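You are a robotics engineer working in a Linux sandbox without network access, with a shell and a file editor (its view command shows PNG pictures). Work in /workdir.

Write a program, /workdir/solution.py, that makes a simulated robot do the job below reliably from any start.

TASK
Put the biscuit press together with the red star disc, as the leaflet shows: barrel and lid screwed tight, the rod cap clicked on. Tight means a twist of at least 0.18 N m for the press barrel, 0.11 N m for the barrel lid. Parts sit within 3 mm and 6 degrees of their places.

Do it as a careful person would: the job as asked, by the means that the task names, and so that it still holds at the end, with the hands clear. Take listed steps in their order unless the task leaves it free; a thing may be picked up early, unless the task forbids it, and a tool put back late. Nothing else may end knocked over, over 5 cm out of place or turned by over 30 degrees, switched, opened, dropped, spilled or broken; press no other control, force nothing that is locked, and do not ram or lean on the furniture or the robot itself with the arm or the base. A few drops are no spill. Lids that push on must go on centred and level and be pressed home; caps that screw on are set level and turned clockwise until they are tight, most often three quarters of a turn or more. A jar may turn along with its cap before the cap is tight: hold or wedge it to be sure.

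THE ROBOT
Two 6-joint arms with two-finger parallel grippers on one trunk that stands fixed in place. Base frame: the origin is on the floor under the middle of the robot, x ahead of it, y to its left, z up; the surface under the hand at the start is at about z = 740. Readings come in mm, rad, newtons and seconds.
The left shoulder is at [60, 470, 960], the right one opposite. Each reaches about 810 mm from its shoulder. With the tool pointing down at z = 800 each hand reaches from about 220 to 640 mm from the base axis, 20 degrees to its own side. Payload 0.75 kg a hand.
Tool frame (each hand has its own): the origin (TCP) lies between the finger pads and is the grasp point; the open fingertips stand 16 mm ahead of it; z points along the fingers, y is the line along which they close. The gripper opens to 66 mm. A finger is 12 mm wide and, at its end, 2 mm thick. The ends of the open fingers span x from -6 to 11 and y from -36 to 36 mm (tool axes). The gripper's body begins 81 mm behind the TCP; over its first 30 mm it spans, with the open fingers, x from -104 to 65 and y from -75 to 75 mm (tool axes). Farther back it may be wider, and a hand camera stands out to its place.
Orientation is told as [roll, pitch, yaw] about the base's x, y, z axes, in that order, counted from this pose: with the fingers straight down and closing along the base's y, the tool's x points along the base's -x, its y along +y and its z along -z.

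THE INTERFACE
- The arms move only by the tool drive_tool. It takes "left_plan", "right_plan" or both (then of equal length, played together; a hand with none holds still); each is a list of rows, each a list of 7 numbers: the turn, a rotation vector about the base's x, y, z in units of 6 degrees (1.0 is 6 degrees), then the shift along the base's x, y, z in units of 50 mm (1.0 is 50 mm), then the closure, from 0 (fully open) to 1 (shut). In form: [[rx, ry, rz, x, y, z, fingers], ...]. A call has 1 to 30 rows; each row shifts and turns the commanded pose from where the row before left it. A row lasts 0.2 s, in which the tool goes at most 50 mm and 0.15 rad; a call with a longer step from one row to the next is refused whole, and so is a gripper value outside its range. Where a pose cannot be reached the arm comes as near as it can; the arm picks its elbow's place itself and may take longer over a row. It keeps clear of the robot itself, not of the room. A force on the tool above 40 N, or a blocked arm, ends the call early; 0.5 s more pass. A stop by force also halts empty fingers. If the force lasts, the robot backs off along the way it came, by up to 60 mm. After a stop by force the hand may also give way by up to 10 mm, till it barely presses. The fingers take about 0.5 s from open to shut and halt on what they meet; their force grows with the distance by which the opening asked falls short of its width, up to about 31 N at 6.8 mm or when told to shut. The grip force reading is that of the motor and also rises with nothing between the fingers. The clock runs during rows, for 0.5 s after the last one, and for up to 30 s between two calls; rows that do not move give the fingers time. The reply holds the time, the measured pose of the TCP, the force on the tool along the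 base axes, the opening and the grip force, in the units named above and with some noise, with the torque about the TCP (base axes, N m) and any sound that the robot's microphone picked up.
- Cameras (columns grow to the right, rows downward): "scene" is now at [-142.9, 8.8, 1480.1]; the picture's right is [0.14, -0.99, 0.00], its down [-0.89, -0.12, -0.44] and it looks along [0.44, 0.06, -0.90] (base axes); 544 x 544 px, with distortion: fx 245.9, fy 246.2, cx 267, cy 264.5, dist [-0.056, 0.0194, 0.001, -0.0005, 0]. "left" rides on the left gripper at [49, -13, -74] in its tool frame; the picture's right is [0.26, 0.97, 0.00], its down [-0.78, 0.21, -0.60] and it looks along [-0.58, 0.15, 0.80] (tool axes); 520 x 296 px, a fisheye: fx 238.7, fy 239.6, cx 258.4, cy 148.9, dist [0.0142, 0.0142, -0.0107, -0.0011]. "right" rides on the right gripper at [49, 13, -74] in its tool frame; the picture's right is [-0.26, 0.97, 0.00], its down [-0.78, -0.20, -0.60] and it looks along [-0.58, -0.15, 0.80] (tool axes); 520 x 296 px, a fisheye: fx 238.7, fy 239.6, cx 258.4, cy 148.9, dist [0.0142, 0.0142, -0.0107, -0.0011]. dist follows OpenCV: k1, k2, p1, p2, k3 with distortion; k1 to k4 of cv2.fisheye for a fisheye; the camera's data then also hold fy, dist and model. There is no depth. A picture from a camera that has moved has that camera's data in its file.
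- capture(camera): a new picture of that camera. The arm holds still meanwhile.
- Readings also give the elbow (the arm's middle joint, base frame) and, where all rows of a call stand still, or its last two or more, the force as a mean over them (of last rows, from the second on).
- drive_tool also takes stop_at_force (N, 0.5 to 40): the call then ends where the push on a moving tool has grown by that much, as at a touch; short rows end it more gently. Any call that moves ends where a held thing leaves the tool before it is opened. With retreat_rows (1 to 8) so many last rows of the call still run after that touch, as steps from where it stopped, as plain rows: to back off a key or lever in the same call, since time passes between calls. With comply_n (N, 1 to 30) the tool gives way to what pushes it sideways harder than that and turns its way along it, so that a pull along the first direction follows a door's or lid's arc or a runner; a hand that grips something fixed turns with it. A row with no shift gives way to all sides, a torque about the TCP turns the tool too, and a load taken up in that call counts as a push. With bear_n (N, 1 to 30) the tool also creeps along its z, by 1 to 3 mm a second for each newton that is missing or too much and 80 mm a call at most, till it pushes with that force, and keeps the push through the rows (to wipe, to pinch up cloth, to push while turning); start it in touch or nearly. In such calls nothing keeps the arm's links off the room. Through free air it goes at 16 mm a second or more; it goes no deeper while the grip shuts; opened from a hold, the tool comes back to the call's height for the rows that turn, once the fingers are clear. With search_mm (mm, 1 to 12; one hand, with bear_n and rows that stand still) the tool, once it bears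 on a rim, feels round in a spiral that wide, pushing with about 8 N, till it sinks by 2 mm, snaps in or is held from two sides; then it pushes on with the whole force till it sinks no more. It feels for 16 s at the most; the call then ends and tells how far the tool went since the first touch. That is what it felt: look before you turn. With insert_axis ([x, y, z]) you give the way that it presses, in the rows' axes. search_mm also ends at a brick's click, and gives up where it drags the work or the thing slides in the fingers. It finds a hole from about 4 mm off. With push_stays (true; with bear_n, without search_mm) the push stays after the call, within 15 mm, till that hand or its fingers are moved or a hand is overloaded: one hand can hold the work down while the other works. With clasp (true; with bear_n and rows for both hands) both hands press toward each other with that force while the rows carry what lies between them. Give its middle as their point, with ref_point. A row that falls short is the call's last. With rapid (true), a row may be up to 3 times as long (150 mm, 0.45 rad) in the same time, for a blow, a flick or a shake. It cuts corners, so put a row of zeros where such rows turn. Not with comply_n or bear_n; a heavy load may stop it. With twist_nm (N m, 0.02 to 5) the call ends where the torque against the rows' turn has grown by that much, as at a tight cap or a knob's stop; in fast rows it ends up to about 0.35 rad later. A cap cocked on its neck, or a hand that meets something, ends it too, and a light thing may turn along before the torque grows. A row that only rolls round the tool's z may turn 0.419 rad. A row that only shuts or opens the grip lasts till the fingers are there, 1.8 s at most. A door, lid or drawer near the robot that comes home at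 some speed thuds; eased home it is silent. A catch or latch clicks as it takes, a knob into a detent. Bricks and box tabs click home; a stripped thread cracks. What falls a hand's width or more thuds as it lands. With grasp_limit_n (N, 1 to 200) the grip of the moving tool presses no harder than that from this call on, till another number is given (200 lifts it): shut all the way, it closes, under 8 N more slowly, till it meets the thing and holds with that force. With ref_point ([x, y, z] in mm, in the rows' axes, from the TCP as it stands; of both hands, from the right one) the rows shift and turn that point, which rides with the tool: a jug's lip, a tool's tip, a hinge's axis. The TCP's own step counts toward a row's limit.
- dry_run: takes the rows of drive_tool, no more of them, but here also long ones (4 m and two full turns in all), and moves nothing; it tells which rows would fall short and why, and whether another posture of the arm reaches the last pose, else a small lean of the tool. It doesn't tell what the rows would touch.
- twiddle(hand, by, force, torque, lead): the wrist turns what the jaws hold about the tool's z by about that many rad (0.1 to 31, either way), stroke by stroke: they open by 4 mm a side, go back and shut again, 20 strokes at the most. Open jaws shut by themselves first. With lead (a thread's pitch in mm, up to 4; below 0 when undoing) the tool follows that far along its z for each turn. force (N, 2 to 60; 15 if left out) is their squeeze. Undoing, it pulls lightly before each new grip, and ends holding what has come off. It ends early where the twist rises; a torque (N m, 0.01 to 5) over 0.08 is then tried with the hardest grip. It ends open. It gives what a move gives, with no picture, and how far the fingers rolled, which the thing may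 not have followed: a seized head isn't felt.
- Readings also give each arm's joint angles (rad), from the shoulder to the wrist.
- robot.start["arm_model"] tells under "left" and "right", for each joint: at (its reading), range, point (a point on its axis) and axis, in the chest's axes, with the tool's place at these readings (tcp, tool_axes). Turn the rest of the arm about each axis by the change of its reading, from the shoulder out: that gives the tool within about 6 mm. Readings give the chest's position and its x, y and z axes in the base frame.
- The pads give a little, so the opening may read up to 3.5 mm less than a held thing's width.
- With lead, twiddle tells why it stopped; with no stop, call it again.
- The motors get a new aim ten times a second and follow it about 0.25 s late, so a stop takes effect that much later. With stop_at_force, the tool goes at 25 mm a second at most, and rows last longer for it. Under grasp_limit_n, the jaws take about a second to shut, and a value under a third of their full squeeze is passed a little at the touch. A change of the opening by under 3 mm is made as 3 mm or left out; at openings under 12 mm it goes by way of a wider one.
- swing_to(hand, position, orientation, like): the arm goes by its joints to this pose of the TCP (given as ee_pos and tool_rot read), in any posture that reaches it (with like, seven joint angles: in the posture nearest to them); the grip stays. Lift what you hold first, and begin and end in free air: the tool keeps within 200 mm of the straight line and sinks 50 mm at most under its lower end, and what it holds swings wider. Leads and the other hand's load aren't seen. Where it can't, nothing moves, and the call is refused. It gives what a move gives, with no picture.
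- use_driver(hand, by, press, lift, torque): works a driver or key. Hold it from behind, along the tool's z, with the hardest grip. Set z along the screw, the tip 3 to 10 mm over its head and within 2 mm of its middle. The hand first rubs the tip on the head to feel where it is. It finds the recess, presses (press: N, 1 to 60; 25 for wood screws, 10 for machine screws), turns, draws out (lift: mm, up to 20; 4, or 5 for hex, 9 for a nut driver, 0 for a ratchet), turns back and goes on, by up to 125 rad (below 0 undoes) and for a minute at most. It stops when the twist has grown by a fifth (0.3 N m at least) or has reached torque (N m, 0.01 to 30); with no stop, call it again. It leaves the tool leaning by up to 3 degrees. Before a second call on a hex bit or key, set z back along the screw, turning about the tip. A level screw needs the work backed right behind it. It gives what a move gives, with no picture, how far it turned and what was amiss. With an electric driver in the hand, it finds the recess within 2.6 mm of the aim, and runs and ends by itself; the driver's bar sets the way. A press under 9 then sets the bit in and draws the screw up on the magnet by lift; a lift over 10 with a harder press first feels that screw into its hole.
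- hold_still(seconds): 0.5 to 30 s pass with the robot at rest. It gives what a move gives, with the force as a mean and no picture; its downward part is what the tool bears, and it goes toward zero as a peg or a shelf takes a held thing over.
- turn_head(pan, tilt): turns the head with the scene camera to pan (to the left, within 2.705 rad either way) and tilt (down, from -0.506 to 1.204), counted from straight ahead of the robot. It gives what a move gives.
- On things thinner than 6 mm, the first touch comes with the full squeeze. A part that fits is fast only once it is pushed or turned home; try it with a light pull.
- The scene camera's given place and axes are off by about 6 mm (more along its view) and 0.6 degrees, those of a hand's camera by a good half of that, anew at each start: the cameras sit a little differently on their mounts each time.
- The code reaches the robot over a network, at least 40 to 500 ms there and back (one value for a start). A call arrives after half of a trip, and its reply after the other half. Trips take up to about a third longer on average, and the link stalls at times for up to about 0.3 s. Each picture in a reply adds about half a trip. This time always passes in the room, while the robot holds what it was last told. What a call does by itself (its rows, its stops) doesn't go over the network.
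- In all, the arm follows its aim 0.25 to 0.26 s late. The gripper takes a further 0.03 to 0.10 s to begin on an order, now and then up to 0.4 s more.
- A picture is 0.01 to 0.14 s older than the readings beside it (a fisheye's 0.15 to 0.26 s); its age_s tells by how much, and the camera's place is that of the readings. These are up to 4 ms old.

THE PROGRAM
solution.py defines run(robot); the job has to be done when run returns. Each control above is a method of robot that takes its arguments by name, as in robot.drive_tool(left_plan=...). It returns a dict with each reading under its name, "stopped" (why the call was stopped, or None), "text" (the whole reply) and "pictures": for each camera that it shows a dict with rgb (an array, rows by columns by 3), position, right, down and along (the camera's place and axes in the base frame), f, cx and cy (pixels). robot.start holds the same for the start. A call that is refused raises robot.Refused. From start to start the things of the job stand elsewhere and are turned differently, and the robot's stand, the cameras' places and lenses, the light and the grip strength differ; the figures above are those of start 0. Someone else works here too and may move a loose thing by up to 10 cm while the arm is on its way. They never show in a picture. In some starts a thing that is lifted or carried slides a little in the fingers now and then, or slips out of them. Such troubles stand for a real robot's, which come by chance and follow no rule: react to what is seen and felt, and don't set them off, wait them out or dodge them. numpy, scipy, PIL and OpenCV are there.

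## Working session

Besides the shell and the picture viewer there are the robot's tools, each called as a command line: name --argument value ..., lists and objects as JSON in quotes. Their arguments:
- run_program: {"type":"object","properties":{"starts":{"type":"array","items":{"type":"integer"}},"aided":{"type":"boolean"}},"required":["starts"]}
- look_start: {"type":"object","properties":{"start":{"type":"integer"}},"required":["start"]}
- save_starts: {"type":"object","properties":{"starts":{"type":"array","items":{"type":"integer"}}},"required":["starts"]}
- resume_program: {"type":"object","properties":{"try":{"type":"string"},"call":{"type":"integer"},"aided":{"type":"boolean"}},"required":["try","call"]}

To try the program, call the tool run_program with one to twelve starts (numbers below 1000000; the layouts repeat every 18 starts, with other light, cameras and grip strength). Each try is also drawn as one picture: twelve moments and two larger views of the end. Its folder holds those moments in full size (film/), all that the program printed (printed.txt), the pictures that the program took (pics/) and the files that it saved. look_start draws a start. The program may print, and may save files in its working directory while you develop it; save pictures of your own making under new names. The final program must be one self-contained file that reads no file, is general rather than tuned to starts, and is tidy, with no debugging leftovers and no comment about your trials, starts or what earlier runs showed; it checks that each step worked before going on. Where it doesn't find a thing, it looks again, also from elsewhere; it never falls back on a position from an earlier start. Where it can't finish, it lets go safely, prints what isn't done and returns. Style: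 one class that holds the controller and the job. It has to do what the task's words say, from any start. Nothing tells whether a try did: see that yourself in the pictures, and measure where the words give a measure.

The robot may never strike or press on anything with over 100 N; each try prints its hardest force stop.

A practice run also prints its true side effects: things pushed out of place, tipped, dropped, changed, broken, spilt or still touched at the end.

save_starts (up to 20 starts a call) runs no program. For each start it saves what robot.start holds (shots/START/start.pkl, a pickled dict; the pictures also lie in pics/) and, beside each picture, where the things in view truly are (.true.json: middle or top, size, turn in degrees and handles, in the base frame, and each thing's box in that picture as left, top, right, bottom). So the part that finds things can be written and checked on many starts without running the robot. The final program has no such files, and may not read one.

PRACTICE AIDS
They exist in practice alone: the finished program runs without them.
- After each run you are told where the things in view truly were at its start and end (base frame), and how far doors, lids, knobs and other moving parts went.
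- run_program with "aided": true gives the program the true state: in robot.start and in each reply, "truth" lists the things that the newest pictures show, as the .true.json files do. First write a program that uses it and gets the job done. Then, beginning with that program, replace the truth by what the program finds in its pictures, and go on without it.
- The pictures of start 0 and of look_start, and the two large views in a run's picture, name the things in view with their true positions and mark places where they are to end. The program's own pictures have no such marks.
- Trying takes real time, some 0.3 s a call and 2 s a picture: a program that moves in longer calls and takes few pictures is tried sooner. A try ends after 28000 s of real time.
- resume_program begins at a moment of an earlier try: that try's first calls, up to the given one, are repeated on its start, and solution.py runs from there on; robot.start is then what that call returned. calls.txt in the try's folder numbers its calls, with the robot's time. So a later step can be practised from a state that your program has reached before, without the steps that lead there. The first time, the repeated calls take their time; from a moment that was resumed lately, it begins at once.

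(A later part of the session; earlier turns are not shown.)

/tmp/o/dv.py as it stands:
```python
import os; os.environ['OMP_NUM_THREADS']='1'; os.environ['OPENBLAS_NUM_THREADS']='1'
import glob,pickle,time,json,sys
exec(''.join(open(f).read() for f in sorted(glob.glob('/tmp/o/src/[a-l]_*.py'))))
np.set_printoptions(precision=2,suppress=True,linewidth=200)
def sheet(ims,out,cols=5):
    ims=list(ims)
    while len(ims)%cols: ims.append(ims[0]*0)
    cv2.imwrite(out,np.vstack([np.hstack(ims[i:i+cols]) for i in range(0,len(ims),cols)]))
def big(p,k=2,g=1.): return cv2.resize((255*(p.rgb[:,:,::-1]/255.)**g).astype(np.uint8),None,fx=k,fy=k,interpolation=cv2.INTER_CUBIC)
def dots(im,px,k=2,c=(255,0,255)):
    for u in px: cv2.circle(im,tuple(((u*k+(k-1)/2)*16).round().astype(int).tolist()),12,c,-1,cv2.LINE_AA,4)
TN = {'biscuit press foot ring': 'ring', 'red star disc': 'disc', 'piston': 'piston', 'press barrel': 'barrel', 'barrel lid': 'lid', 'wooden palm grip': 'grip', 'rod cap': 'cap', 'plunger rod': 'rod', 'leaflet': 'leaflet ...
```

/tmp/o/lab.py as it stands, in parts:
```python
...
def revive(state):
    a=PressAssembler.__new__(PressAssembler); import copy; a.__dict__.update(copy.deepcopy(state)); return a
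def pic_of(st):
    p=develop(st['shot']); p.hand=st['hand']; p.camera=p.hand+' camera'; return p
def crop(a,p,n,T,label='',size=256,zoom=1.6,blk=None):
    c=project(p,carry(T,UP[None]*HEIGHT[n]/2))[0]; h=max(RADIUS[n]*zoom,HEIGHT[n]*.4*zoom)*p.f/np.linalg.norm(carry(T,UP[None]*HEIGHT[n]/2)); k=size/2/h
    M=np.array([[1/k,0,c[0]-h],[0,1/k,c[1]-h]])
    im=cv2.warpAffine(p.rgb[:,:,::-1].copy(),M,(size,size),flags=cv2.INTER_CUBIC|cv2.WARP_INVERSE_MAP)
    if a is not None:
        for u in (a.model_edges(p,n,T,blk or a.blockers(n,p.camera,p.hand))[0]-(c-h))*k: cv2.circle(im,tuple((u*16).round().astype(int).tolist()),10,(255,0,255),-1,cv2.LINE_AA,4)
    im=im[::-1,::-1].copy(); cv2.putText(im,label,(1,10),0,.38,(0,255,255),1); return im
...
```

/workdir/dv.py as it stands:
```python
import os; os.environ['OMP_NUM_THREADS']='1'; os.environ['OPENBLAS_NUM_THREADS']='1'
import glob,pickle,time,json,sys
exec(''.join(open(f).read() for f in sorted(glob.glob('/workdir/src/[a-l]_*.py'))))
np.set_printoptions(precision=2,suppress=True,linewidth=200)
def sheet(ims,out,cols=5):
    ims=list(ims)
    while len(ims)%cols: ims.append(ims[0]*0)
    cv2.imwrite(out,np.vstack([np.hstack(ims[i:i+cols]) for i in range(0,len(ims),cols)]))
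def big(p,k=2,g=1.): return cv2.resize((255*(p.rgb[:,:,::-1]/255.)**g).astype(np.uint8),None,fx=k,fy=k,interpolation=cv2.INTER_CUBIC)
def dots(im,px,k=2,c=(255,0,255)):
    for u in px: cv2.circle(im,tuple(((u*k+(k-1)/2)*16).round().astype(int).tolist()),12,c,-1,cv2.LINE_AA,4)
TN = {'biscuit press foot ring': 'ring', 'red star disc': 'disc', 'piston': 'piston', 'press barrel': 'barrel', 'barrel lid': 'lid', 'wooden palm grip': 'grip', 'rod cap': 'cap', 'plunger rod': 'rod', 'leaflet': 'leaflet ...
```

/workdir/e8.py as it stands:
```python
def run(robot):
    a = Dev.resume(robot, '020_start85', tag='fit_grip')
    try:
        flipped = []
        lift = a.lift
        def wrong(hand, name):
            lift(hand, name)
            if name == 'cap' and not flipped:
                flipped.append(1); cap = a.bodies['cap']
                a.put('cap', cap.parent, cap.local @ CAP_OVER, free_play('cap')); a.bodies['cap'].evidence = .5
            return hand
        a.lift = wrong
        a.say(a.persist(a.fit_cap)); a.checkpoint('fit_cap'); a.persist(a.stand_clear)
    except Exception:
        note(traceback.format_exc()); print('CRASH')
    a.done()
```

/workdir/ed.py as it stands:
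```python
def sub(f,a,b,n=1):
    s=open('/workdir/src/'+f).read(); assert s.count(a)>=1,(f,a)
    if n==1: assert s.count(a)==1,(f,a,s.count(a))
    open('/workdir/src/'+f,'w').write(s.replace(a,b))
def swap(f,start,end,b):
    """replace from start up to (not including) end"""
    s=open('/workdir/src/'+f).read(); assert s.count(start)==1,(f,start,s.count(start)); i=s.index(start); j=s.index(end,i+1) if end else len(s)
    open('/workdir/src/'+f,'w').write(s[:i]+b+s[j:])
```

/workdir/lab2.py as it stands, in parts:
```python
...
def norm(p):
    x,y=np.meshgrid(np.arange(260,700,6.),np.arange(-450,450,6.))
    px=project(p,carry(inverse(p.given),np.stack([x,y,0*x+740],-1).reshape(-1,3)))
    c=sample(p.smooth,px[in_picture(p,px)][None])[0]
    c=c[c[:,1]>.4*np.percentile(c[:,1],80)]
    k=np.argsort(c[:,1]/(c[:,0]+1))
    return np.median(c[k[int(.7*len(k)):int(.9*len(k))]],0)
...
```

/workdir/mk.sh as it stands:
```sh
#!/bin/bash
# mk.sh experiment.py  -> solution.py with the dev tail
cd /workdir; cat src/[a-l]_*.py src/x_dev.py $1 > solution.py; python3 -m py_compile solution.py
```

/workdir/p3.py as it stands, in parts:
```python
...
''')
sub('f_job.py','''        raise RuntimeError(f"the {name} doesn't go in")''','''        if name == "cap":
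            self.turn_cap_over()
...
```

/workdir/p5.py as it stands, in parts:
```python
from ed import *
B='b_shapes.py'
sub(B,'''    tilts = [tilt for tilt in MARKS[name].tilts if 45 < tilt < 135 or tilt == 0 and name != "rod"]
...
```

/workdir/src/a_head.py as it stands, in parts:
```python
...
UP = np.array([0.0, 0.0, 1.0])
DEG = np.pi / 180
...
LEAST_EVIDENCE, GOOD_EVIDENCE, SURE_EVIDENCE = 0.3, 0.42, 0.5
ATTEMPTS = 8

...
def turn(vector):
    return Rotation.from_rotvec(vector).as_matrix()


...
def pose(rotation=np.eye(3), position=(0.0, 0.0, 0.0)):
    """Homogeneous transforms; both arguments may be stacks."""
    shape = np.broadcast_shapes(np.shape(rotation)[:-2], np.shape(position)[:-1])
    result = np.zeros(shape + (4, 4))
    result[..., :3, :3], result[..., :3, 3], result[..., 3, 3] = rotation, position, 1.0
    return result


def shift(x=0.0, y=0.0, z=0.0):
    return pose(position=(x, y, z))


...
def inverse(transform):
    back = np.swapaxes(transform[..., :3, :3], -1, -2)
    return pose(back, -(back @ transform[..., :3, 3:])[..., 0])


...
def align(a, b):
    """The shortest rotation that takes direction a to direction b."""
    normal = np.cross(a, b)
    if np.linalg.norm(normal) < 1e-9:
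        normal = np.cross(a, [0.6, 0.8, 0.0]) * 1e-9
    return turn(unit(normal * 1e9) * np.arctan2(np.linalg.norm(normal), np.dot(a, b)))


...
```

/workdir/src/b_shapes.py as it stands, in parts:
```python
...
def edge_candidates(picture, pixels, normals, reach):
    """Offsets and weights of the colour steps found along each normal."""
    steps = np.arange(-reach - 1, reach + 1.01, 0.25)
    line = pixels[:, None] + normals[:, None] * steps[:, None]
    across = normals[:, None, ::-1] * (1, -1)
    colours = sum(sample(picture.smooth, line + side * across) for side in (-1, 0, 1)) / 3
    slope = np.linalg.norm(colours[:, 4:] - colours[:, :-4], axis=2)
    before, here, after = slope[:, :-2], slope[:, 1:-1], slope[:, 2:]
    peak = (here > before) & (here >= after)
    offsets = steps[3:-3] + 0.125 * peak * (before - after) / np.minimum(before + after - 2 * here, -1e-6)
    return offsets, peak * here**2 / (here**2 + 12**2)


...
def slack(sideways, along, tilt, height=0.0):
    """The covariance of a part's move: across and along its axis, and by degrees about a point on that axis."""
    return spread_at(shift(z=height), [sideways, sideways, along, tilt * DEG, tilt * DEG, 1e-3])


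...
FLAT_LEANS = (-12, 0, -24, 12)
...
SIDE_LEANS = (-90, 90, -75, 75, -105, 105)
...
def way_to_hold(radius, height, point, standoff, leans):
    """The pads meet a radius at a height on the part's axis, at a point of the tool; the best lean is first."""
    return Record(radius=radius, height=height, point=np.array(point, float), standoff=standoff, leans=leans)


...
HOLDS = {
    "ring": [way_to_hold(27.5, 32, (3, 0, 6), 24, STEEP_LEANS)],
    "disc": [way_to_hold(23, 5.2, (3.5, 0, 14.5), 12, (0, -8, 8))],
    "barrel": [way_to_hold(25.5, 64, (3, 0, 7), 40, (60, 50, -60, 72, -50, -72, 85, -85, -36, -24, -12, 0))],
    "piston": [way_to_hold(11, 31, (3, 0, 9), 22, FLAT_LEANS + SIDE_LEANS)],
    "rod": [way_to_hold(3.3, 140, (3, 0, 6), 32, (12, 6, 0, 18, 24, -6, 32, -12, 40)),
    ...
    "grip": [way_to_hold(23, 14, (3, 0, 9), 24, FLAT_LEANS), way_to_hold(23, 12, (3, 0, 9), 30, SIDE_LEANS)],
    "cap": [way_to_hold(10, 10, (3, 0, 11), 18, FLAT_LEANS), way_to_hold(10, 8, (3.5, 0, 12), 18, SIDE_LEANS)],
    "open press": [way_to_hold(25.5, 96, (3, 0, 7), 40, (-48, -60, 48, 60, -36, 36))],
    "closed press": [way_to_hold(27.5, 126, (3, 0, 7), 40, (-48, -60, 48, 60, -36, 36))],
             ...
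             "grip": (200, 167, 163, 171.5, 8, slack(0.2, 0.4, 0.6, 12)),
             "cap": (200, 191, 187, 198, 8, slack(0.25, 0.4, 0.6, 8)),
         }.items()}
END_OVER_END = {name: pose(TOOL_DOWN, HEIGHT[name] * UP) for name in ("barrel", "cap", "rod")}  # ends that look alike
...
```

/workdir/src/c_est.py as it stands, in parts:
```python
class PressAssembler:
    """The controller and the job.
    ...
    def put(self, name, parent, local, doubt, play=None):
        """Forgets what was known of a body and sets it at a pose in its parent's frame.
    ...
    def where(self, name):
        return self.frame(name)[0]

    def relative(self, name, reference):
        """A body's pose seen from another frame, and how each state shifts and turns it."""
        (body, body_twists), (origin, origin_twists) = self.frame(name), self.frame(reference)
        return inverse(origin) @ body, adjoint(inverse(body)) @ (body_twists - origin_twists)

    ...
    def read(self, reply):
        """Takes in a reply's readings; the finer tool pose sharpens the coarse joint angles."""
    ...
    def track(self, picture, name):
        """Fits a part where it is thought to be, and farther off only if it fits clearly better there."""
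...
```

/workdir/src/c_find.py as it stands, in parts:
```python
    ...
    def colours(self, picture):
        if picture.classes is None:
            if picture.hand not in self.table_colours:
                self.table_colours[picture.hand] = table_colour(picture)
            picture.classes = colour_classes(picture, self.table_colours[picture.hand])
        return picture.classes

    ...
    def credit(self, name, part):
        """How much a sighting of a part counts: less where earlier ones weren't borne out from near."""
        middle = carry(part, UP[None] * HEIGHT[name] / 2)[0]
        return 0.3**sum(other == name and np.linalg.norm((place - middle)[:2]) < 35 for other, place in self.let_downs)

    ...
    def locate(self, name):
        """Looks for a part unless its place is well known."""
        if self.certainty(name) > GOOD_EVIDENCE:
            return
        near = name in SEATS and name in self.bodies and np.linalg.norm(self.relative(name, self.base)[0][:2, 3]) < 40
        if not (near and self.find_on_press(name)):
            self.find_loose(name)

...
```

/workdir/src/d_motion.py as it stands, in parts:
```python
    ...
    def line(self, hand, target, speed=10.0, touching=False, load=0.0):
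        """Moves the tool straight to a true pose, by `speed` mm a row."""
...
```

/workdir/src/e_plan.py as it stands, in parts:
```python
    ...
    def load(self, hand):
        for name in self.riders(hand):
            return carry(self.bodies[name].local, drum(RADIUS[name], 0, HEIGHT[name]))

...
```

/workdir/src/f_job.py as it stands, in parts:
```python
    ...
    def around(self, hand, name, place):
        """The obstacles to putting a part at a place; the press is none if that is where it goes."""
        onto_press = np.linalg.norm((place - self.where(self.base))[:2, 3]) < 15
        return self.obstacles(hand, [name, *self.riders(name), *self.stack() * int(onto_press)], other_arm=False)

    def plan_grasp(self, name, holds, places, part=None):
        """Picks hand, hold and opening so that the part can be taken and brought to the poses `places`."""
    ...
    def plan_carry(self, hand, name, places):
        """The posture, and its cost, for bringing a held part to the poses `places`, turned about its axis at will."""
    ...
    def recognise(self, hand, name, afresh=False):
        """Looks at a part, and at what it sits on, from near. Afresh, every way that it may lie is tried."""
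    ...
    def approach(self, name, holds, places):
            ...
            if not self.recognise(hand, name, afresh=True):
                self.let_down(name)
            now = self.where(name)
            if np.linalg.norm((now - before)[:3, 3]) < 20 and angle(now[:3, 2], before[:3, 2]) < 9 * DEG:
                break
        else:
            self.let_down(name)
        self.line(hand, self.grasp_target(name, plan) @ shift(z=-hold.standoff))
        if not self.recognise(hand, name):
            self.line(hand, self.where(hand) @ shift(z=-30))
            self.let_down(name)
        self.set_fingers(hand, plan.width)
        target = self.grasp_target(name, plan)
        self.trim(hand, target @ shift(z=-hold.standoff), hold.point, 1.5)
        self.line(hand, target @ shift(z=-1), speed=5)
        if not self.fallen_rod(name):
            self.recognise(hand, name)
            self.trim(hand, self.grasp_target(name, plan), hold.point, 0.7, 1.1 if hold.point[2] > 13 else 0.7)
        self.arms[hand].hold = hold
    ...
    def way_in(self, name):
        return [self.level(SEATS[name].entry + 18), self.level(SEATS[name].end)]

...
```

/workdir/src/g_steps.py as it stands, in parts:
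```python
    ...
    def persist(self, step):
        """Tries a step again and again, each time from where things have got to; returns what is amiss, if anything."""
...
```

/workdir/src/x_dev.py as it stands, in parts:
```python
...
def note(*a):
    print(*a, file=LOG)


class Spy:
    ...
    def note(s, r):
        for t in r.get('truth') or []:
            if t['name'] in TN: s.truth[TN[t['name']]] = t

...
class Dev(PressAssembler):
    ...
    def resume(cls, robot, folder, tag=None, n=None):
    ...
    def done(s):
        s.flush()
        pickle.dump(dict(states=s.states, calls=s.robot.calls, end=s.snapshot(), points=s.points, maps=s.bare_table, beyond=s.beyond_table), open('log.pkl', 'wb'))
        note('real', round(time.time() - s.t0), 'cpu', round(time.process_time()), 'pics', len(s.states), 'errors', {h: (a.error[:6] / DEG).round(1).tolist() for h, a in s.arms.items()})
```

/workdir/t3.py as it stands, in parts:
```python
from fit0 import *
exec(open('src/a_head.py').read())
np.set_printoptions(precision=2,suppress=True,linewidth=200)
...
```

View /workdir/v/m.png

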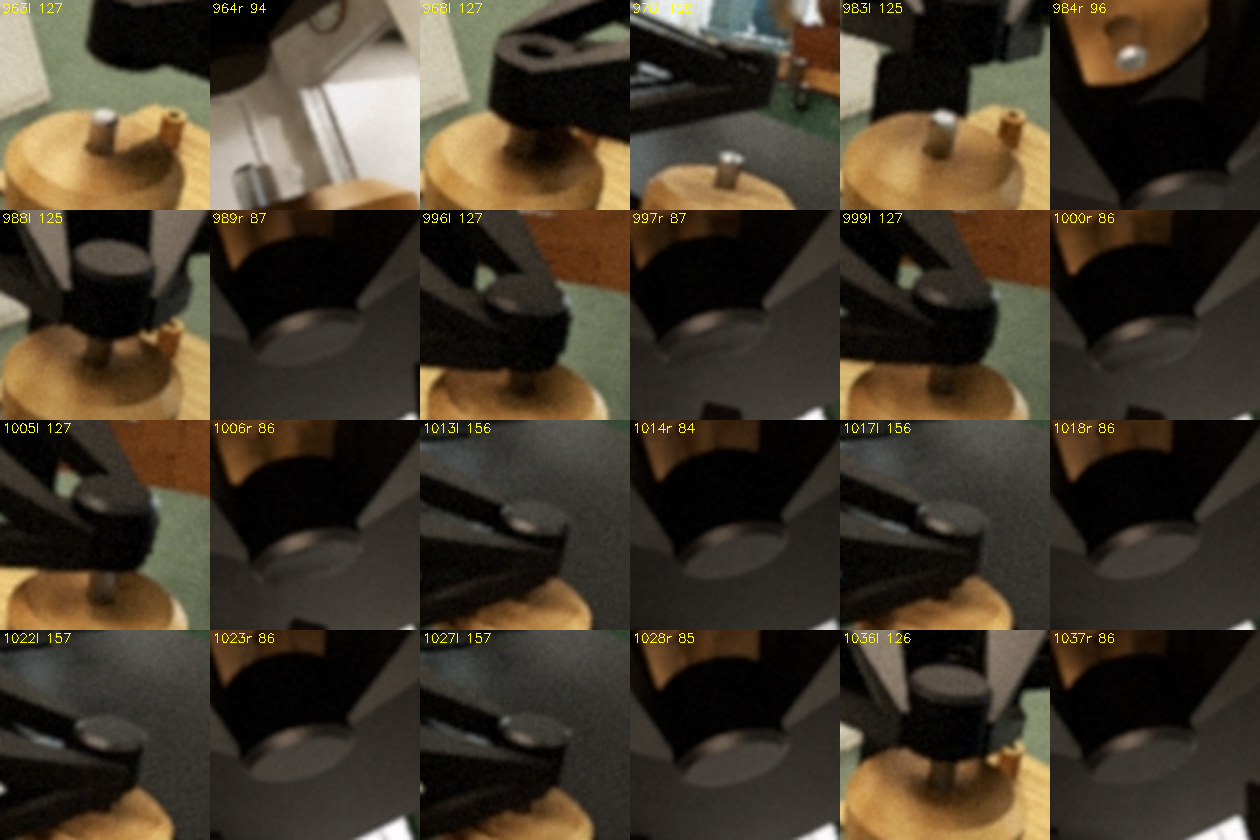

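```bash
cd /workdir && for d in runs/033_start* runs/037_start* runs/038* runs/040*; do echo "${d#runs/} $(grep -E 'sank cap|lowered cap|snap_on' $d/log.txt | sed -E 's/^#[0-9]+ t[0-9]+ //; s/\[\]$//' | python3 -c "
import sys,re
o=[]
for l in sys.stdin:
    n=[float(x) for x in re.findall(r'-?\d+\.?\d*',l)]
    if l.startswith('sank'): o.append('S%.1f/%.0f'%(n[3],n[6]))
    elif l.startswith('low'): o.append('L%.1f/%.0f'%(n[4],n[7]))
    else: o.append('p%.0f:%.1f/%.0f'%(n[0],n[1],n[4]))
print(' '.join(o))")"; done | cut -c1-230
```

```text
033_start108 
033_start109 S195.0/0 L193.1/1 L192.6/4 p10:2.7/15
033_start110 
033_start111 S196.8/0 S194.2/1 L194.0/1 p10:3.3/9 p15:2.7/16 p20:-4.0/20 p12:6.8/14 p18:5.6/25
033_start112 S199.4/2 S192.9/0 L193.0/2 p10:3.7/13 p15:3.2/18 p20:3.1/19 p12:7.0/12 p18:6.7/18 p24:5.7/24
033_start113 S195.7/1 L192.4/9 p10:4.0/9 p15:3.1/15 p20:-1.2/23 p12:7.0/12 p18:7.0/17 p24:5.9/26
033_start114 S195.2/1 L193.3/-0 L193.1/3 p10:3.2/12 p15:3.0/14 p20:1.9/25
033_start115 S194.6/1 L192.7/2 L192.8/2 p10:3.4/14 p15:3.4/14 p20:2.4/23
033_start116 S195.0/2 L192.9/3 L192.9/3 p10:3.5/15 p15:3.5/15 p20:3.2/25 p12:6.7/16 p18:6.6/19 p24:5.4/24
033_start117 S196.2/1 S193.2/-0 L193.4/1 p10:3.5/12 p15:3.4/16 p20:2.6/19 p12:6.6/19 p18:6.6/19 p24:5.3/31
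033_start118 S192.7/-0 L193.6/0 p10:2.4/10 p15:2.2/14 p20:-1.4/15
033_start119 S195.4/1 L192.7/-0 L192.8/1 p10:3.6/20 p15:3.6/20 p20:3.6/20 p12:6.8/16 p18:6.6/17 p24:5.2/22
037_start120 S197.0/2 S194.7/1 L194.7/0 p10:0.8/9 p15:0.9/14 p20:-0.2/21
037_start121 S195.4/2 L193.0/3 L192.9/-1 p10:3.5/12 p15:2.5/16
037_start122 S196.4/0 S195.2/1 L194.1/0 p10:2.8/12 p15:1.8/14
037_start123 S194.3/1 L193.4/1 p10:3.1/9 p15:2.6/15 p20:1.9/24
037_start124 S195.8/-0 L193.1/0 L192.6/5 p10:3.8/14 p15:3.8/14 p20:2.5/22
037_start125 S196.1/-0 S194.2/1 L193.6/1 p10:3.9/10 p15:-4.2/10 p20:-4.2/10 S194.5/1 L192.4/3 p10:2.8/14
037_start126 
037_start127 S196.6/2 S195.2/-1 L194.7/1 p10:2.0/9 p15:1.8/14 p20:1.4/18 p12:6.9/13 p18:5.3/23
037_start128 S195.2/0 L193.3/2 L193.1/0 p10:3.6/10 p15:3.5/14 p20:3.0/18
037_start129 S199.1/2 S193.1/-1 L194.6/0 p10:1.5/12 p15:1.5/14 p20:-1.8/18
037_start130 S197.0/1 S195.9/-0 L193.6/12 L193.7/8 p10:3.0/11
037_start131 S195.6/0 L193.9/0 L192.7/13 p10:4.0/13 p15:3.1/18
038_start126 S193.9/1 L193.6/1 p10:3.3/12 p15:2.7/17 p20:1.8/22
040_start139 S195.3/2 L195.4/5 p10:3.5/12 p15:3.6/21 p20:3.6/21 p12:6.2/14
```

```bash
cd /workdir && cat > solution.py <<'EOF'
def run(robot):
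    for hand in ("left", "right"):
        r = robot.capture(camera=hand)
        for t in r.get("truth") or []:
            if t["name"] in ("rod cap", "plunger rod", "wooden palm grip"):
                print(hand, t["name"], t["centre"], t["tilt"])
    print(r["right_ee_pos"], r["right_tool_rot"], r["right_ft_force"], r["right_width"])
EOF
sed -n '926,946p' runs/039_start139/calls.txt | tr '\n' ';'
```

```text
926 2503.8 s drive_tool;927 2505.4 s drive_tool;928 2507.0 s drive_tool;929 2507.1 s capture;930 2507.6 s capture;931 2509.7 s drive_tool;932 2511.3 s drive_tool;933 2513.1 s drive_tool;934 2514.9 s drive_tool;935 2516.6 s drive_tool;936 2522.5 s drive_tool;937 2522.6 s capture;938 2523.4 s capture;939 2525.4 s drive_tool;940 2525.6 s capture;941 2525.9 s capture;942 2528.0 s drive_tool;943 2529.8 s drive_tool;944 2531.6 s drive_tool;945 2533.3 s drive_tool;946 2533.4 s capture;
```

resume_program --try "039_start139" --call 934 --aided true

```text
start 139: the program crashed; ended at 2515 s after 2 calls; force stops 0; side effects: press tip is still touched; press grip is still touched; picture: runs/041_start139/film.png
truly, at the start (base frame, mm): biscuit press foot ring middle [397.0, -24.0, 760.0], turned 106.0 degrees; red star disc middle [340.0, 240.0, 760.0], turned -90.0 degrees; piston middle [519.0, 297.0, 765.0], turned -81.0 degrees; plunger rod middle [455.0, -255.0, 827.0], turned -90.0 degrees; wooden palm grip middle [390.0, -280.0, 760.0], turned -83.0 degrees; press barrel middle [426.0, 346.0, 772.0], turned 45.0 degrees; barrel lid middle [460.0, -189.0, 758.0], turned 66.0 degrees; rod cap middle [277.0, -278.0, 750.0], turned 80.0 degrees; parts board middle [400.0, -200.0, 759.0], turned -90.0 degrees; yellow round disc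 middle [340.0, 175.0, 760.0], turned -90.0 degrees; leaflet middle [661.0, -11.0, 873.0], turned -86.0 degrees; parts board middle [400.0, 240.0, 748.0], turned -90.0 degrees; blue flower disc middle [340.0, 305.0, 760.0], turned -90.0 degrees
truly, at the end (base frame, mm): biscuit press foot ring middle [307.0, 25.0, 760.0], turned 153.0 degrees; plunger rod middle [308.0, 25.0, 861.0], turned 118.0 degrees; wooden palm grip middle [308.0, 26.0, 919.0], turned -19.0 degrees; press barrel middle [307.0, 25.0, 818.0], turned 142.0 degrees; barrel lid middle [307.0, 25.0, 866.0], turned -35.0 degrees; rod cap middle [308.0, 26.0, 945.0], turned 108.0 degrees; yellow round disc middle [340.0, 175.0, 760.0], turned -90.0 degrees; parts board middle [400.0, -200.0, 759.0], turned -90.0 degrees; parts board middle [400.0, 240.0, 748.0], turned -90.0 degrees; blue flower disc middle [340.0, 305.0, 760.0], turned -90.0 degrees; leaflet middle [661.0, -11.0, 873.0], turned -86.0 degrees
left plunger rod [308.0, 25.0, 861.0] 1
left wooden palm grip [308.0, 26.0, 919.0] 2
left rod cap [308.0, 26.0, 945.0] 2
right plunger rod [308.0, 25.0, 861.0] 1
right wooden palm grip [308.0, 26.0, 919.0] 2
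right rod cap [308.0, 26.0, 945.0] 2
Traceback (most recent call last):
  File "solution.py", line 7, in run
    print(r["right_ee_pos"], r["right_tool_rot"], r["right_ft_force"], r["right_width"])
          ~^^^^^^^^^^^^^^^^
KeyError: 'right_ee_pos'
```

```bash
cd /workdir && python3 - <<'EOF'
exec(open('/workdir/ed.py').read())
sub('a_head.py','ATTEMPTS = 8','ATTEMPTS = 12')
sub('b_shapes.py','''    """Offsets and weights of the colour steps found along each normal."""''','''    """Offsets and weights of the colour steps found along each normal; in the dark, smaller steps count."""''')
sub('b_shapes.py','''    return offsets, peak * here**2 / (here**2 + 12**2)''','''    faint = 12 * np.clip((colours.mean(2).max(1, keepdims=True) + 8) / 58, 0.05, 1)**0.75
    return offsets, peak * here**2 / (here**2 + faint**2)''')
sub('b_shapes.py','''    "cap": [way_to_hold(10, 10, (3, 0, 11), 18, FLAT_LEANS), way_to_hold(10, 8, (3.5, 0, 12), 18, SIDE_LEANS)],''',
'''    "cap": [way_to_hold(10, 10, (3, 0, 11), 18, FLAT_LEANS),
            way_to_hold(10, 8, (3.5, 0, 12), 18, (-75, 75, -62, 62, -88, 88))],''')
sub('b_shapes.py','''"cap": (200, 191, 187,''','''"cap": (200, 193.5, 187,''')
sub('f_job.py','''        """The obstacles to putting a part at a place; the press is none if that is where it goes."""
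        onto_press = np.linalg.norm((place - self.where(self.base))[:2, 3]) < 15
''','''        """The obstacles to putting a part at a place; the press it goes onto is one only for the small cap."""
        onto_press = name != "cap" and np.linalg.norm((place - self.where(self.base))[:2, 3]) < 15
''')
sub('f_job.py','''        if not self.recognise(hand, name):
            self.line(hand, self.where(hand) @ shift(z=-30))
''','''        insisting = self.credit(name, self.where(name)) < 1  # seen here again, so the hand's shadow may hide it
        if not self.recognise(hand, name) and not insisting:
            self.line(hand, self.where(hand) @ shift(z=-30))
''')
EOF
cat e9.py e11.py | head -60; cat plans.py | head -30
```

```text
class Dropper(Dev):
    def drop(s, name, tilt):
        hand = s.holder(name); arm = s.arms[hand]
        cost = np.abs(spacing_from(arm.shoulder) - 430) + 3 * np.maximum(380 - GROUND[..., 0], 0) + 3 * np.maximum(130 - spacing_from(s.middle(s.base)), 0)
        spot = s.free_spot(75, cost, [name])
        for height in range(30, 330, 20):
            ways = [[pose(align(UP, axis), spot + height * UP) @ shift(z=-HEIGHT[name] / 2)] for axis in resting_axes([tilt])]
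            costs = [s.plan_carry(hand, name, w).cost for w in ways]
            if np.isfinite(min(costs)): break
        else:
            s.say('NO DROP'); return
        s.carry_to(hand, name, ways[int(np.argmin(costs))])
        s.say('DROP', name, tilt, height, spot)
        s.set_fingers(hand, OPEN); s.robot.hold_still(seconds=2); s.set_fingers(hand, 0)

    def fetch(s):
        name = s.part
        if name == "rod" and "rod" not in s.bodies:
            s.locate("racked rod")
            hand = s.approach("racked rod", HOLDS["rod"][:1], s.way_in("rod"))
            s.put("socket", None, s.where("racked rod"), STANDING)
            s.merge(["racked rod"], "rod")
            s.lift(hand, "rod")
        hand = s.bring(name)
        for side in (OTHER[hand], hand): s.look(side, [name])
        s.say('FETCHED', name, s.middle(name), s.true(name))
        s.park(OTHER[hand])

    def stow(s):
        if s.holder(s.part): s.restage(s.part, s.way_in(s.part))

    def find_loose(s, name):
        try: super().find_loose(name)
        finally: s.say('   lies', s.true(name), name in s.bodies and (s.middle(name), round(angle(s.where(name)[:3, 2], UP) / DEG), round(s.certainty(name), 2)))


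def run(robot):
    global ATTEMPTS
    ATTEMPTS = 4
    a = Dropper(robot)
    try:
        a.persist(a.survey); a.persist(a.place_press); a.checkpoint('survey')
        for name, tilts in PLAN:
            a.part = name
            if a.persist(a.fetch): continue
            for tilt in tilts:
                try: a.drop(name, tilt)
                except RuntimeError as e: a.say('DROP FAILED', e)
                a.checkpoint(f'{name}{tilt}')
                if a.persist(a.fetch):
                    a.say('GAVE UP', name); break
            a.persist(a.stow)
    except Exception:
        note(traceback.format_exc()); print('CRASH')
    a.done()


PLAN = [('rod', (90,)), ('lid', (90, 165)), ('piston', (90, 160)), ('cap', (90, 165)), ('grip', (90,))]
exec(open('lab.py').read().split("if __name__")[0])
for k in map(int,sys.argv[1:]):
    a=revive(pickle.load(open(f'v/surv{k}.pkl','rb'))); t0=time.time(); out=[]
    if 'ring' not in a.bodies: a.put('ring',None,shift(*{0:(360,102),10:(514,40)}[k],740),[1]*6)
    if 'lid' not in a.bodies: a.put('lid',None,shift(556,88,740),[1]*6)
    if 'grip' not in a.bodies: a.put('grip',None,shift(467,-305,748),[1]*6)
    a.merge(['racked rod'],'socket'); a.put('rod','socket',np.eye(4),[1]*6)
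    a.trace=lambda *x:None; a.locate=lambda n:None; a.check_hold=lambda *x:None
    def pick(n,hold,places):
        p=a.plan_grasp(n,hold,places); out.append(f"{n[:4]} {p.hand[0]} {p.cost:.1f} {p.lean/DEG:.0f}"+('n' if p.width==2*hold.radius+9 else '')+(f' h{hold.height}' if hold is not HOLDS[n] else ''))
        a.put(n,p.hand,inverse(p.tool)@a.where(n),[1]*6); a.arms[p.hand].hold=hold; a.arms[p.hand].width=2*hold.radius-1.5; return p.hand
    def set_down(h,n,way):
        out.append(f"down {way[-1][:2,3].round()} {way[-1][:3,2].round(1) if way[-1][2,2]<.5 else ''}"); a.put(n,None,way[-1],[1]*6)
    a.pick,a.set_down=pick,set_down
    a.place_press()
    for n,s in SEATS.items():
        try: a.take(n,[a.level(s.entry+18),a.level(s.end)])
        except RuntimeError as e: out.append('FAIL '+str(e))
        a.put(n,'ring',shift(z=s.low+3),[1]*6)
    print(k,'|'.join(out),round(time.time()-t0),flush=True)
```

```bash
cd /workdir && cat > t30.py <<'EOF'
exec(open('lab.py').read().split("if __name__")[0])
PressAssembler.trace=lambda s,*a: None
L=pickle.load(open('runs/040_start139/log.pkl','rb')); a=revive(L['points']['fit_grip'][1]); a.bare_table=L['maps']; a.beyond_table=L['beyond']
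places=a.way_in('cap')
for x,y in ((277,-278),(379,-81),(480,-194),(430,-350),(400,150)):
    out=[]
    for tilt,yaw in [(0,0)]+[(90,w) for w in range(0,360,45)]:
        ax=turn(yaw*DEG*UP)@turn([0,tilt*DEG,0])@UP
        a.put('cap',None,pose(align(UP,ax),(x,y,750 if tilt else 748))@shift(z=-8),np.eye(6))
        p=a.plan_grasp('cap',HOLDS['cap'],places); s=f"{p.hand[0]}{p.lean/DEG:.0f}:{p.cost:.1f}"
        if np.isfinite(p.cost):
            a.put('cap',p.hand,inverse(p.tool)@a.where('cap'),np.eye(6)); a.arms[p.hand].width=18.7
            s+=f"/{a.plan_carry(p.hand,'cap',places).cost:.1f}"
            if tilt:
              a.bodies['cap'].local=a.bodies['cap'].local@END_OVER_END['cap']; s+=f"/{a.plan_carry(p.hand,'cap',places).cost:.0f}"
        out.append(s)
    print((x,y),' '.join(out))
EOF
python3 t30.py
```

```text
(277, -278) r-12:1.6/0.7 r-75:2.1/1.0/inf r-75:2.0/1.0/inf r-75:2.2/1.0/inf r88:5.3/2.6/2 r88:5.3/2.6/2 r88:5.3/2.6/2 r-62:3.6/2.1/inf r-75:2.2/1.0/inf
(379, -81) r-12:1.4/0.7 r-75:2.2/1.0/inf r-75:3.5/1.0/inf r-88:4.3/1.7/inf r88:5.2/2.6/2 r-88:5.2/1.7/inf r75:3.0/1.8/inf r-75:2.3/1.0/inf r-75:2.2/1.0/inf
(480, -194) r-12:1.3/0.7 r75:3.2/1.8/inf r-88:4.2/1.7/inf r-75:2.2/1.0/inf r-75:2.2/1.0/inf r-75:2.4/1.0/inf r75:2.9/1.8/inf r-75:2.3/1.0/inf r-75:2.2/1.0/inf
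(430, -350) r-12:1.5/0.7 r-75:2.0/1.0/inf r-75:2.1/1.0/inf r-75:2.2/1.0/inf r-75:2.3/1.0/inf r-75:3.9/1.0/inf r-75:3.2/1.0/inf r-75:2.2/1.0/inf r-75:2.1/1.0/inf
(400, 150) l-12:1.5/0.9 l-75:2.2/1.0/inf l-75:2.3/1.0/inf l-75:2.4/1.0/inf l75:3.0/1.8/inf l-75:2.3/1.0/inf l75:3.4/1.8/inf l-75:2.2/1.0/inf l-75:2.2/1.0/inf
```

```bash
cd /workdir && cat > e12.py <<'EOF'


import os
def run(robot):
    folder, flip = open('/workdir/arg.txt').read().split()
    a = Dev.resume(robot, folder, 'fit_grip')
    try:
        if flip == '1':
            grip = a.grip; first = [True]
            def flipped(hand, name):
                grip(hand, name)
            a.locate('cap')
            b = a.bodies['cap']; a.put('cap', None, b.local @ END_OVER_END['cap'], slack(4, 4, 5, 8)); a.bodies['cap'].evidence = SURE_EVIDENCE
        print(a.persist(a.fit_cap), a.persist(a.stand_clear))
    except Exception:
        note(traceback.format_exc()); print('CRASH')
    a.done()
EOF
echo "040_start139 0" > arg.txt; sed -i "s#open('/workdir/arg.txt').read().split()#ARG#" e12.py; (cat e12.py; echo; echo 'ARG = ("040_start139", "0")') > e12a.py; ./mk.sh e12a.py
```

```text
(no output)
```

resume_program --try "040_start139" --call 571 --aided true

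```text
start 139: the program ran to its end; ended at 1452 s after 54 calls; force stops 0; side effects: none; picture: runs/042_start139/film.png
truly, at the start (base frame, mm): biscuit press foot ring middle [397.0, -24.0, 760.0], turned 106.0 degrees; red star disc middle [340.0, 240.0, 760.0], turned -90.0 degrees; piston middle [519.0, 297.0, 765.0], turned -81.0 degrees; plunger rod middle [455.0, -255.0, 827.0], turned -90.0 degrees; wooden palm grip middle [390.0, -280.0, 760.0], turned -83.0 degrees; press barrel middle [426.0, 346.0, 772.0], turned 45.0 degrees; barrel lid middle [460.0, -189.0, 758.0], turned 66.0 degrees; rod cap middle [277.0, -278.0, 750.0], turned 80.0 degrees; parts board middle [400.0, -200.0, 759.0], turned -90.0 degrees; yellow round disc middle [340.0, 175.0, 760.0], turned -90.0 degrees; leaflet middle [661.0, -11.0, 873.0], turned -86.0 degrees; parts board middle [400.0, 240.0, 748.0], turned -90.0 degrees; blue flower disc middle [340.0, 305.0, 760.0], turned -90.0 degrees
truly, at the end (base frame, mm): biscuit press foot ring middle [305.0, 27.0, 760.0], turned -26.0 degrees; plunger rod middle [305.0, 27.0, 861.0], turned 87.0 degrees; wooden palm grip middle [305.0, 27.0, 919.0], turned -7.0 degrees; press barrel middle [305.0, 27.0, 818.0], turned 97.0 degrees; barrel lid middle [305.0, 27.0, 866.0], turned -157.0 degrees; rod cap middle [305.0, 27.0, 939.0], turned 89.0 degrees; blue flower disc middle [340.0, 305.0, 760.0], turned -90.0 degrees; yellow round disc middle [340.0, 175.0, 760.0], turned -90.0 degrees; parts board middle [400.0, 240.0, 748.0], turned -90.0 degrees; parts board middle [400.0, -200.0, 759.0], turned -90.0 degrees
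None None
```

```bash
cd /workdir; d=$(ls -d runs/*_start139 | tail -1); grep -E 'SETBACK|RESTAGE|STOPPED|ODD|CRASH|FIND|plan cap|sank|lowered|snap_on|confirm|SOUND' $d/log.txt | cut -c1-170;  (cat e12.py; echo; echo 'ARG = ("040_start139", "1")') > e12a.py; ./mk.sh e12a.py
```

```text
#571 t1317 FIND cap
#580 t1350 plan cap right cost 4.2 lean 75 h 8 w 40 [ 0.9  0.1  2.4 -0.5  0.6  1.4]
#613 t1428 sank cap 200 [ -0.1  -0.2 194.9] [-1.8, -2.4, 1.4] [('cap', [305.0, 27.0, 943.0], 3, 90.0), ('ring', [305.0, 27.0, 760.0], 0, -26.0)]
#614 t1429 lowered cap 191 0 [  1.    0.1 192.9] [0.0, 0.7, 2.1] [('cap', [306.0, 27.0, 941.0], 1, 89.0), ('ring', [305.0, 27.0, 760.0], 0, -26.0)]
#615 t1431 lowered cap 191 0.0 [  0.9   0.3 192.6] [1.2, 0.6, 3.8] [('cap', [306.0, 27.0, 941.0], 1, 89.0), ('ring', [305.0, 27.0, 760.0], 0, -26.0)]
  #616 SOUND heard: snap
#616 t1433 snap_on 10 3.3 [0.8, -0.6, 14.2] [('cap', [305.0, 27.0, 940.0], 0, 89.0), ('ring', [305.0, 27.0, 760.0], 0, -26.0)]
#622 t1438 confirm cap 192 [  0.2  -0.3 191.1] 0.22
```

resume_program --try "040_start139" --call 571 --aided true

```text
start 139: the program ran to its end; ended at 2803 s after 507 calls; force stops 0; side effects: none; picture: runs/043_start139/film.png
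truly, at the start (base frame, mm): biscuit press foot ring middle [397.0, -24.0, 760.0], turned 106.0 degrees; red star disc middle [340.0, 240.0, 760.0], turned -90.0 degrees; piston middle [519.0, 297.0, 765.0], turned -81.0 degrees; plunger rod middle [455.0, -255.0, 827.0], turned -90.0 degrees; wooden palm grip middle [390.0, -280.0, 760.0], turned -83.0 degrees; press barrel middle [426.0, 346.0, 772.0], turned 45.0 degrees; barrel lid middle [460.0, -189.0, 758.0], turned 66.0 degrees; rod cap middle [277.0, -278.0, 750.0], turned 80.0 degrees; parts board middle [400.0, -200.0, 759.0], turned -90.0 degrees; yellow round disc middle [340.0, 175.0, 760.0], turned -90.0 degrees; leaflet middle [661.0, -11.0, 873.0], turned -86.0 degrees; parts board middle [400.0, 240.0, 748.0], turned -90.0 degrees; blue flower disc middle [340.0, 305.0, 760.0], turned -90.0 degrees
truly, at the end (base frame, mm): biscuit press foot ring middle [305.0, 27.0, 760.0], turned -26.0 degrees; plunger rod middle [305.0, 27.0, 861.0], turned 86.0 degrees; wooden palm grip middle [305.0, 27.0, 919.0], turned -7.0 degrees; press barrel middle [305.0, 27.0, 818.0], turned 97.0 degrees; barrel lid middle [305.0, 27.0, 866.0], turned -157.0 degrees; rod cap middle [305.0, 27.0, 939.0], turned 42.0 degrees; blue flower disc middle [340.0, 305.0, 760.0], turned -90.0 degrees; yellow round disc middle [340.0, 175.0, 760.0], turned -90.0 degrees; parts board middle [400.0, 240.0, 748.0], turned -90.0 degrees; parts board middle [401.0, -200.0, 759.0], turned -90.0 degrees
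None None
```

```bash
cd /workdir; d=$(ls -d runs/*_start139 | tail -1); grep -E 'SETBACK|RESTAGE|STOPPED|ODD|CRASH|FIND|plan cap|sank|lowered|snap_on|confirm|SOUND' $d/log.txt | cut -c1-170
```

```text
#571 t1317 FIND cap
#580 t1352 plan cap right cost 2.2 lean -75 h 8 w 40 [0.6 0.3 2.2 0.1 0.9 0.7]
#582 t1360 SETBACK fit_cap the cap isn't as it was seen
#582 t1360 FIND cap
#640 t1538 plan cap right cost 2.3 lean -75 h 8 w 40 [0.6 0.3 2.1 0.2 0.9 0.6]
#642 t1546 SETBACK fit_cap the cap isn't as it was seen
#642 t1546 FIND cap
#699 t1719 plan cap right cost 2.3 lean -75 h 8 w 40 [0.6 0.3 2.1 0.2 0.9 0.6]
#701 t1726 SETBACK fit_cap the cap isn't as it was seen
#701 t1726 FIND cap
#758 t1898 plan cap right cost 2.3 lean -75 h 8 w 40 [0.6 0.3 2.1 0.2 0.9 0.6]
#760 t1906 SETBACK fit_cap the cap isn't as it was seen
#760 t1906 FIND cap
#817 t2076 plan cap right cost 2.3 lean -75 h 8 w 40 [0.6 0.3 2.1 0.2 0.9 0.6]
#819 t2085 SETBACK fit_cap the cap isn't as it was seen
#819 t2085 FIND cap
#876 t2256 plan cap right cost 1.7 lean -75 h 8 w 40 [0.5 0.3 2.1 0.1 1.1 0.5]
#889 t2285 SETBACK fit_cap the cap isn't between the fingers
#889 t2285 FIND cap
#946 t2454 plan cap left cost 1.1 lean -12 h 10 w 40 [ 0.5  0.5  1.7 -0.3  1.1 -1.1]
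#948 t2464 SETBACK fit_cap the cap isn't as it was seen
#948 t2464 FIND cap
#1005 t2632 plan cap right cost 5.8 lean 88 h 8 w 40 [ 0.9  0.2  2.2 -0.4  0.8  1.2]
#1019 t2661 RESTAGE cap
#1028 t2695 plan cap right cost 2.6 lean -75 h 8 w 40 [ 0.5  0.3  2.2 -0.6  0.5 -1.5]
#1064 t2775 sank cap 200 [ -0.8   0.  195.1] [-0.2, -0.8, 0.3] [('cap', [305.0, 27.0, 942.0], 1, 42.0), ('ring', [305.0, 27.0, 760.0], 0, -26.0)]
#1065 t2777 lowered cap 191 0 [ -0.4   0.4 193.2] [0.0, 0.6, 3.4] [('cap', [305.0, 28.0, 941.0], 2, 42.0), ('ring', [305.0, 27.0, 760.0], 0, -26.0)]
#1066 t2778 lowered cap 191 0.0 [  0.2   0.  193.2] [-0.5, -0.4, 4.8] [('cap', [306.0, 27.0, 941.0], 2, 42.0), ('ring', [305.0, 27.0, 760.0], 0, -26.0)]
#1067 t2780 snap_on 10 3.3 [0.7, 0.3, 12.5] [('cap', [306.0, 27.0, 940.0], 2, 43.0), ('ring', [305.0, 27.0, 760.0], 0, -26.0)]
  #1068 SOUND heard: snap
#1068 t2782 snap_on 15 2.65 [1.2, 0.3, 16.3] [('cap', [306.0, 27.0, 939.0], 1, 42.0), ('ring', [305.0, 27.0, 760.0], 0, -26.0)]
#1074 t2787 confirm cap 192 [ -0.   -0.  191.8] 0.38
```

```bash
cd /workdir; grep -E 'cap' runs/043_start139/log.txt | grep -vE 'cap top' | sed -n '1,60p' | cut -c1-150; cat > t31.py <<'EOF'
exec(open('lab.py').read().split("if __name__")[0])
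PressAssembler.trace=lambda s,*a: None
L=pickle.load(open(f'runs/{sys.argv[1]}/log.pkl','rb')); ims=[]
for st in L['states']:
    if st['n'] not in map(int,sys.argv[2:]): continue
    p=pic_of(st); a=revive(st['state']); e=a.relative('cap',p.camera)[0]
    p2=pic_of(st); p2.rgb=(255*(p.rgb/255.)**.55).astype(np.uint8)
    ims.append(crop(a,p2,'cap',e,f"{st['n']} exp",size=200,zoom=3))
    f=a.track(p,'cap')
    ims.append(crop(a,p2,'cap',f.pose,f"{f.score:.2f}/{f.count}",size=200,zoom=3))
sheet(ims,'v/m.png',6)
EOF
python3 t31.py 043_start139 582 642 701 878 880 884 948 1007 1009
```

```text
#571 t1317 FIND cap
#574 t1325 detected cap 0.33 [ 281.9 -285.6  756.7] tilt 90
#575 t1334 r cap 0.44/63 d0.0,0.0 s0 | leaflet 0.80/67 d0.0,0.0 s0
#580 t1352 plan cap right cost 2.2 lean -75 h 8 w 40 [0.6 0.3 2.2 0.1 0.9 0.7]
#582 t1360 r cap! 0.26/128 d2.5,10.0 s0
#582 t1360 SETBACK fit_cap the cap isn't as it was seen
#582 t1360 FIND cap
#640 t1538 plan cap right cost 2.3 lean -75 h 8 w 40 [0.6 0.3 2.1 0.2 0.9 0.6]
#642 t1546 r cap! 0.25/99 d5.1,3.8 s0
#642 t1546 SETBACK fit_cap the cap isn't as it was seen
#642 t1546 FIND cap
#699 t1719 plan cap right cost 2.3 lean -75 h 8 w 40 [0.6 0.3 2.1 0.2 0.9 0.6]
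#701 t1726 r cap! 0.24/108 d2.6,2.8 s0
#701 t1726 SETBACK fit_cap the cap isn't as it was seen
#701 t1726 FIND cap
#758 t1898 plan cap right cost 2.3 lean -75 h 8 w 40 [0.6 0.3 2.1 0.2 0.9 0.6]
#760 t1906 r cap! 0.20/126 d2.2,2.4 s0
#760 t1906 SETBACK fit_cap the cap isn't as it was seen
#760 t1906 FIND cap
#817 t2076 plan cap right cost 2.3 lean -75 h 8 w 40 [0.6 0.3 2.1 0.2 0.9 0.6]
#819 t2085 r cap! 0.25/128 d3.9,3.0 s0
#819 t2085 SETBACK fit_cap the cap isn't as it was seen
#819 t2085 FIND cap
#823 t2102 detected cap 0.35 [ 272.3 -304.4  772.5] tilt 94
#826 t2119 r cap 0.55/84 d0.0,0.0 s0 | leaflet 0.62/42 d0.0,0.0 s0
#876 t2256 plan cap right cost 1.7 lean -75 h 8 w 40 [0.5 0.3 2.1 0.1 1.1 0.5]
#879 t2271 r cap 0.43/111 d26.4,5.4 s39
#883 t2276 r cap 0.34/155 d2.1,3.8 s6
#885 t2278 grip cap at [0.  0.4 0. ] axis [-55.3  -0.2 -14.8]
#889 t2285 r cap 0.29/185 d1.7,6.9 s16
#889 t2285 SETBACK fit_cap the cap isn't between the fingers
#889 t2285 FIND cap
#892 t2292 detected cap 0.30 [ 263.7 -286.1  757.4] tilt 92
#893 t2300 r cap 0.45/61 d0.0,0.0 s101 | leaflet 0.81/67 d0.0,0.0 s0
#917 t2368 detected cap 0.32 [441.9 589.9 753.2] tilt 30
#919 t2380 l cap 0.57/30 d0.0,0.0 s0 | leaflet 0.65/171 d0.0,0.0 s0
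#946 t2454 plan cap left cost 1.1 lean -12 h 10 w 40 [ 0.5  0.5  1.7 -0.3  1.1 -1.1]
#948 t2464 l cap! 0.14/138 d25.2,11.3 s0
#948 t2464 SETBACK fit_cap the cap isn't as it was seen
#948 t2464 FIND cap
#960 t2508 detected cap 0.30 [ 286.8 -280.8  759.5] tilt 96
#961 t2512 r cap 0.46/56 d0.0,0.0 s0 | leaflet 0.79/58 d0.0,0.0 s0
#1005 t2632 plan cap right cost 5.8 lean 88 h 8 w 40 [ 0.9  0.2  2.2 -0.4  0.8  1.2]
#1008 t2646 r cap 0.37/123 d12.7,11.1 s13
#1011 t2650 r cap 0.38/160 d2.3,5.5 s6
#1016 t2657 grip cap at [-0.4 -0.1  1.1] axis [57.3 -1.5 -0.5]
#1018 t2661 r cap 0.35/180 d1.2,3.5 s3
#1019 t2661 r cap 0.47/139 d1.3,1.0 s6
#1019 t2661 RESTAGE cap
#1022 t2685 r cap 0.55/138 d0.7,1.9 s5
#1028 t2695 r cap 0.57/128 d7.4,13.1 s13
#1028 t2695 plan cap right cost 2.6 lean -75 h 8 w 40 [ 0.5  0.3  2.2 -0.6  0.5 -1.5]
#1032 t2710 detected cap 0.41 [ 436.1 -376.6  750.9] tilt 90
#1033 t2716 r cap 0.51/118 d0.0,0.0 s9
#1036 t2719 r cap 0.57/151 d3.2,4.0 s3
#1037 t2719 grip cap at [ 0.2 -0.1  0.6] axis [-55.1   0.2 -15.7]
#1039 t2724 r cap 0.48/174 d1.6,3.2 s4
#1040 t2724 r cap 0.41/124 d2.2,2.1 s0
#1064 t2775 sank cap 200 [ -0.8   0.  195.1] [-0.2, -0.8, 0.3] [('cap', [305.0, 27.0, 942.0], 1, 42.0), ('ring', [305.0, 27.0, 760.0], 0, -26.0)]
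#1065 t2777 lowered cap 191 0 [ -0.4   0.4 193.2] [0.0, 0.6, 3.4] [('cap', [305.0, 28.0, 941.0], 2, 42.0), ('ring', [305.0, 27.0, 760.0], 0, -26.0)]
```

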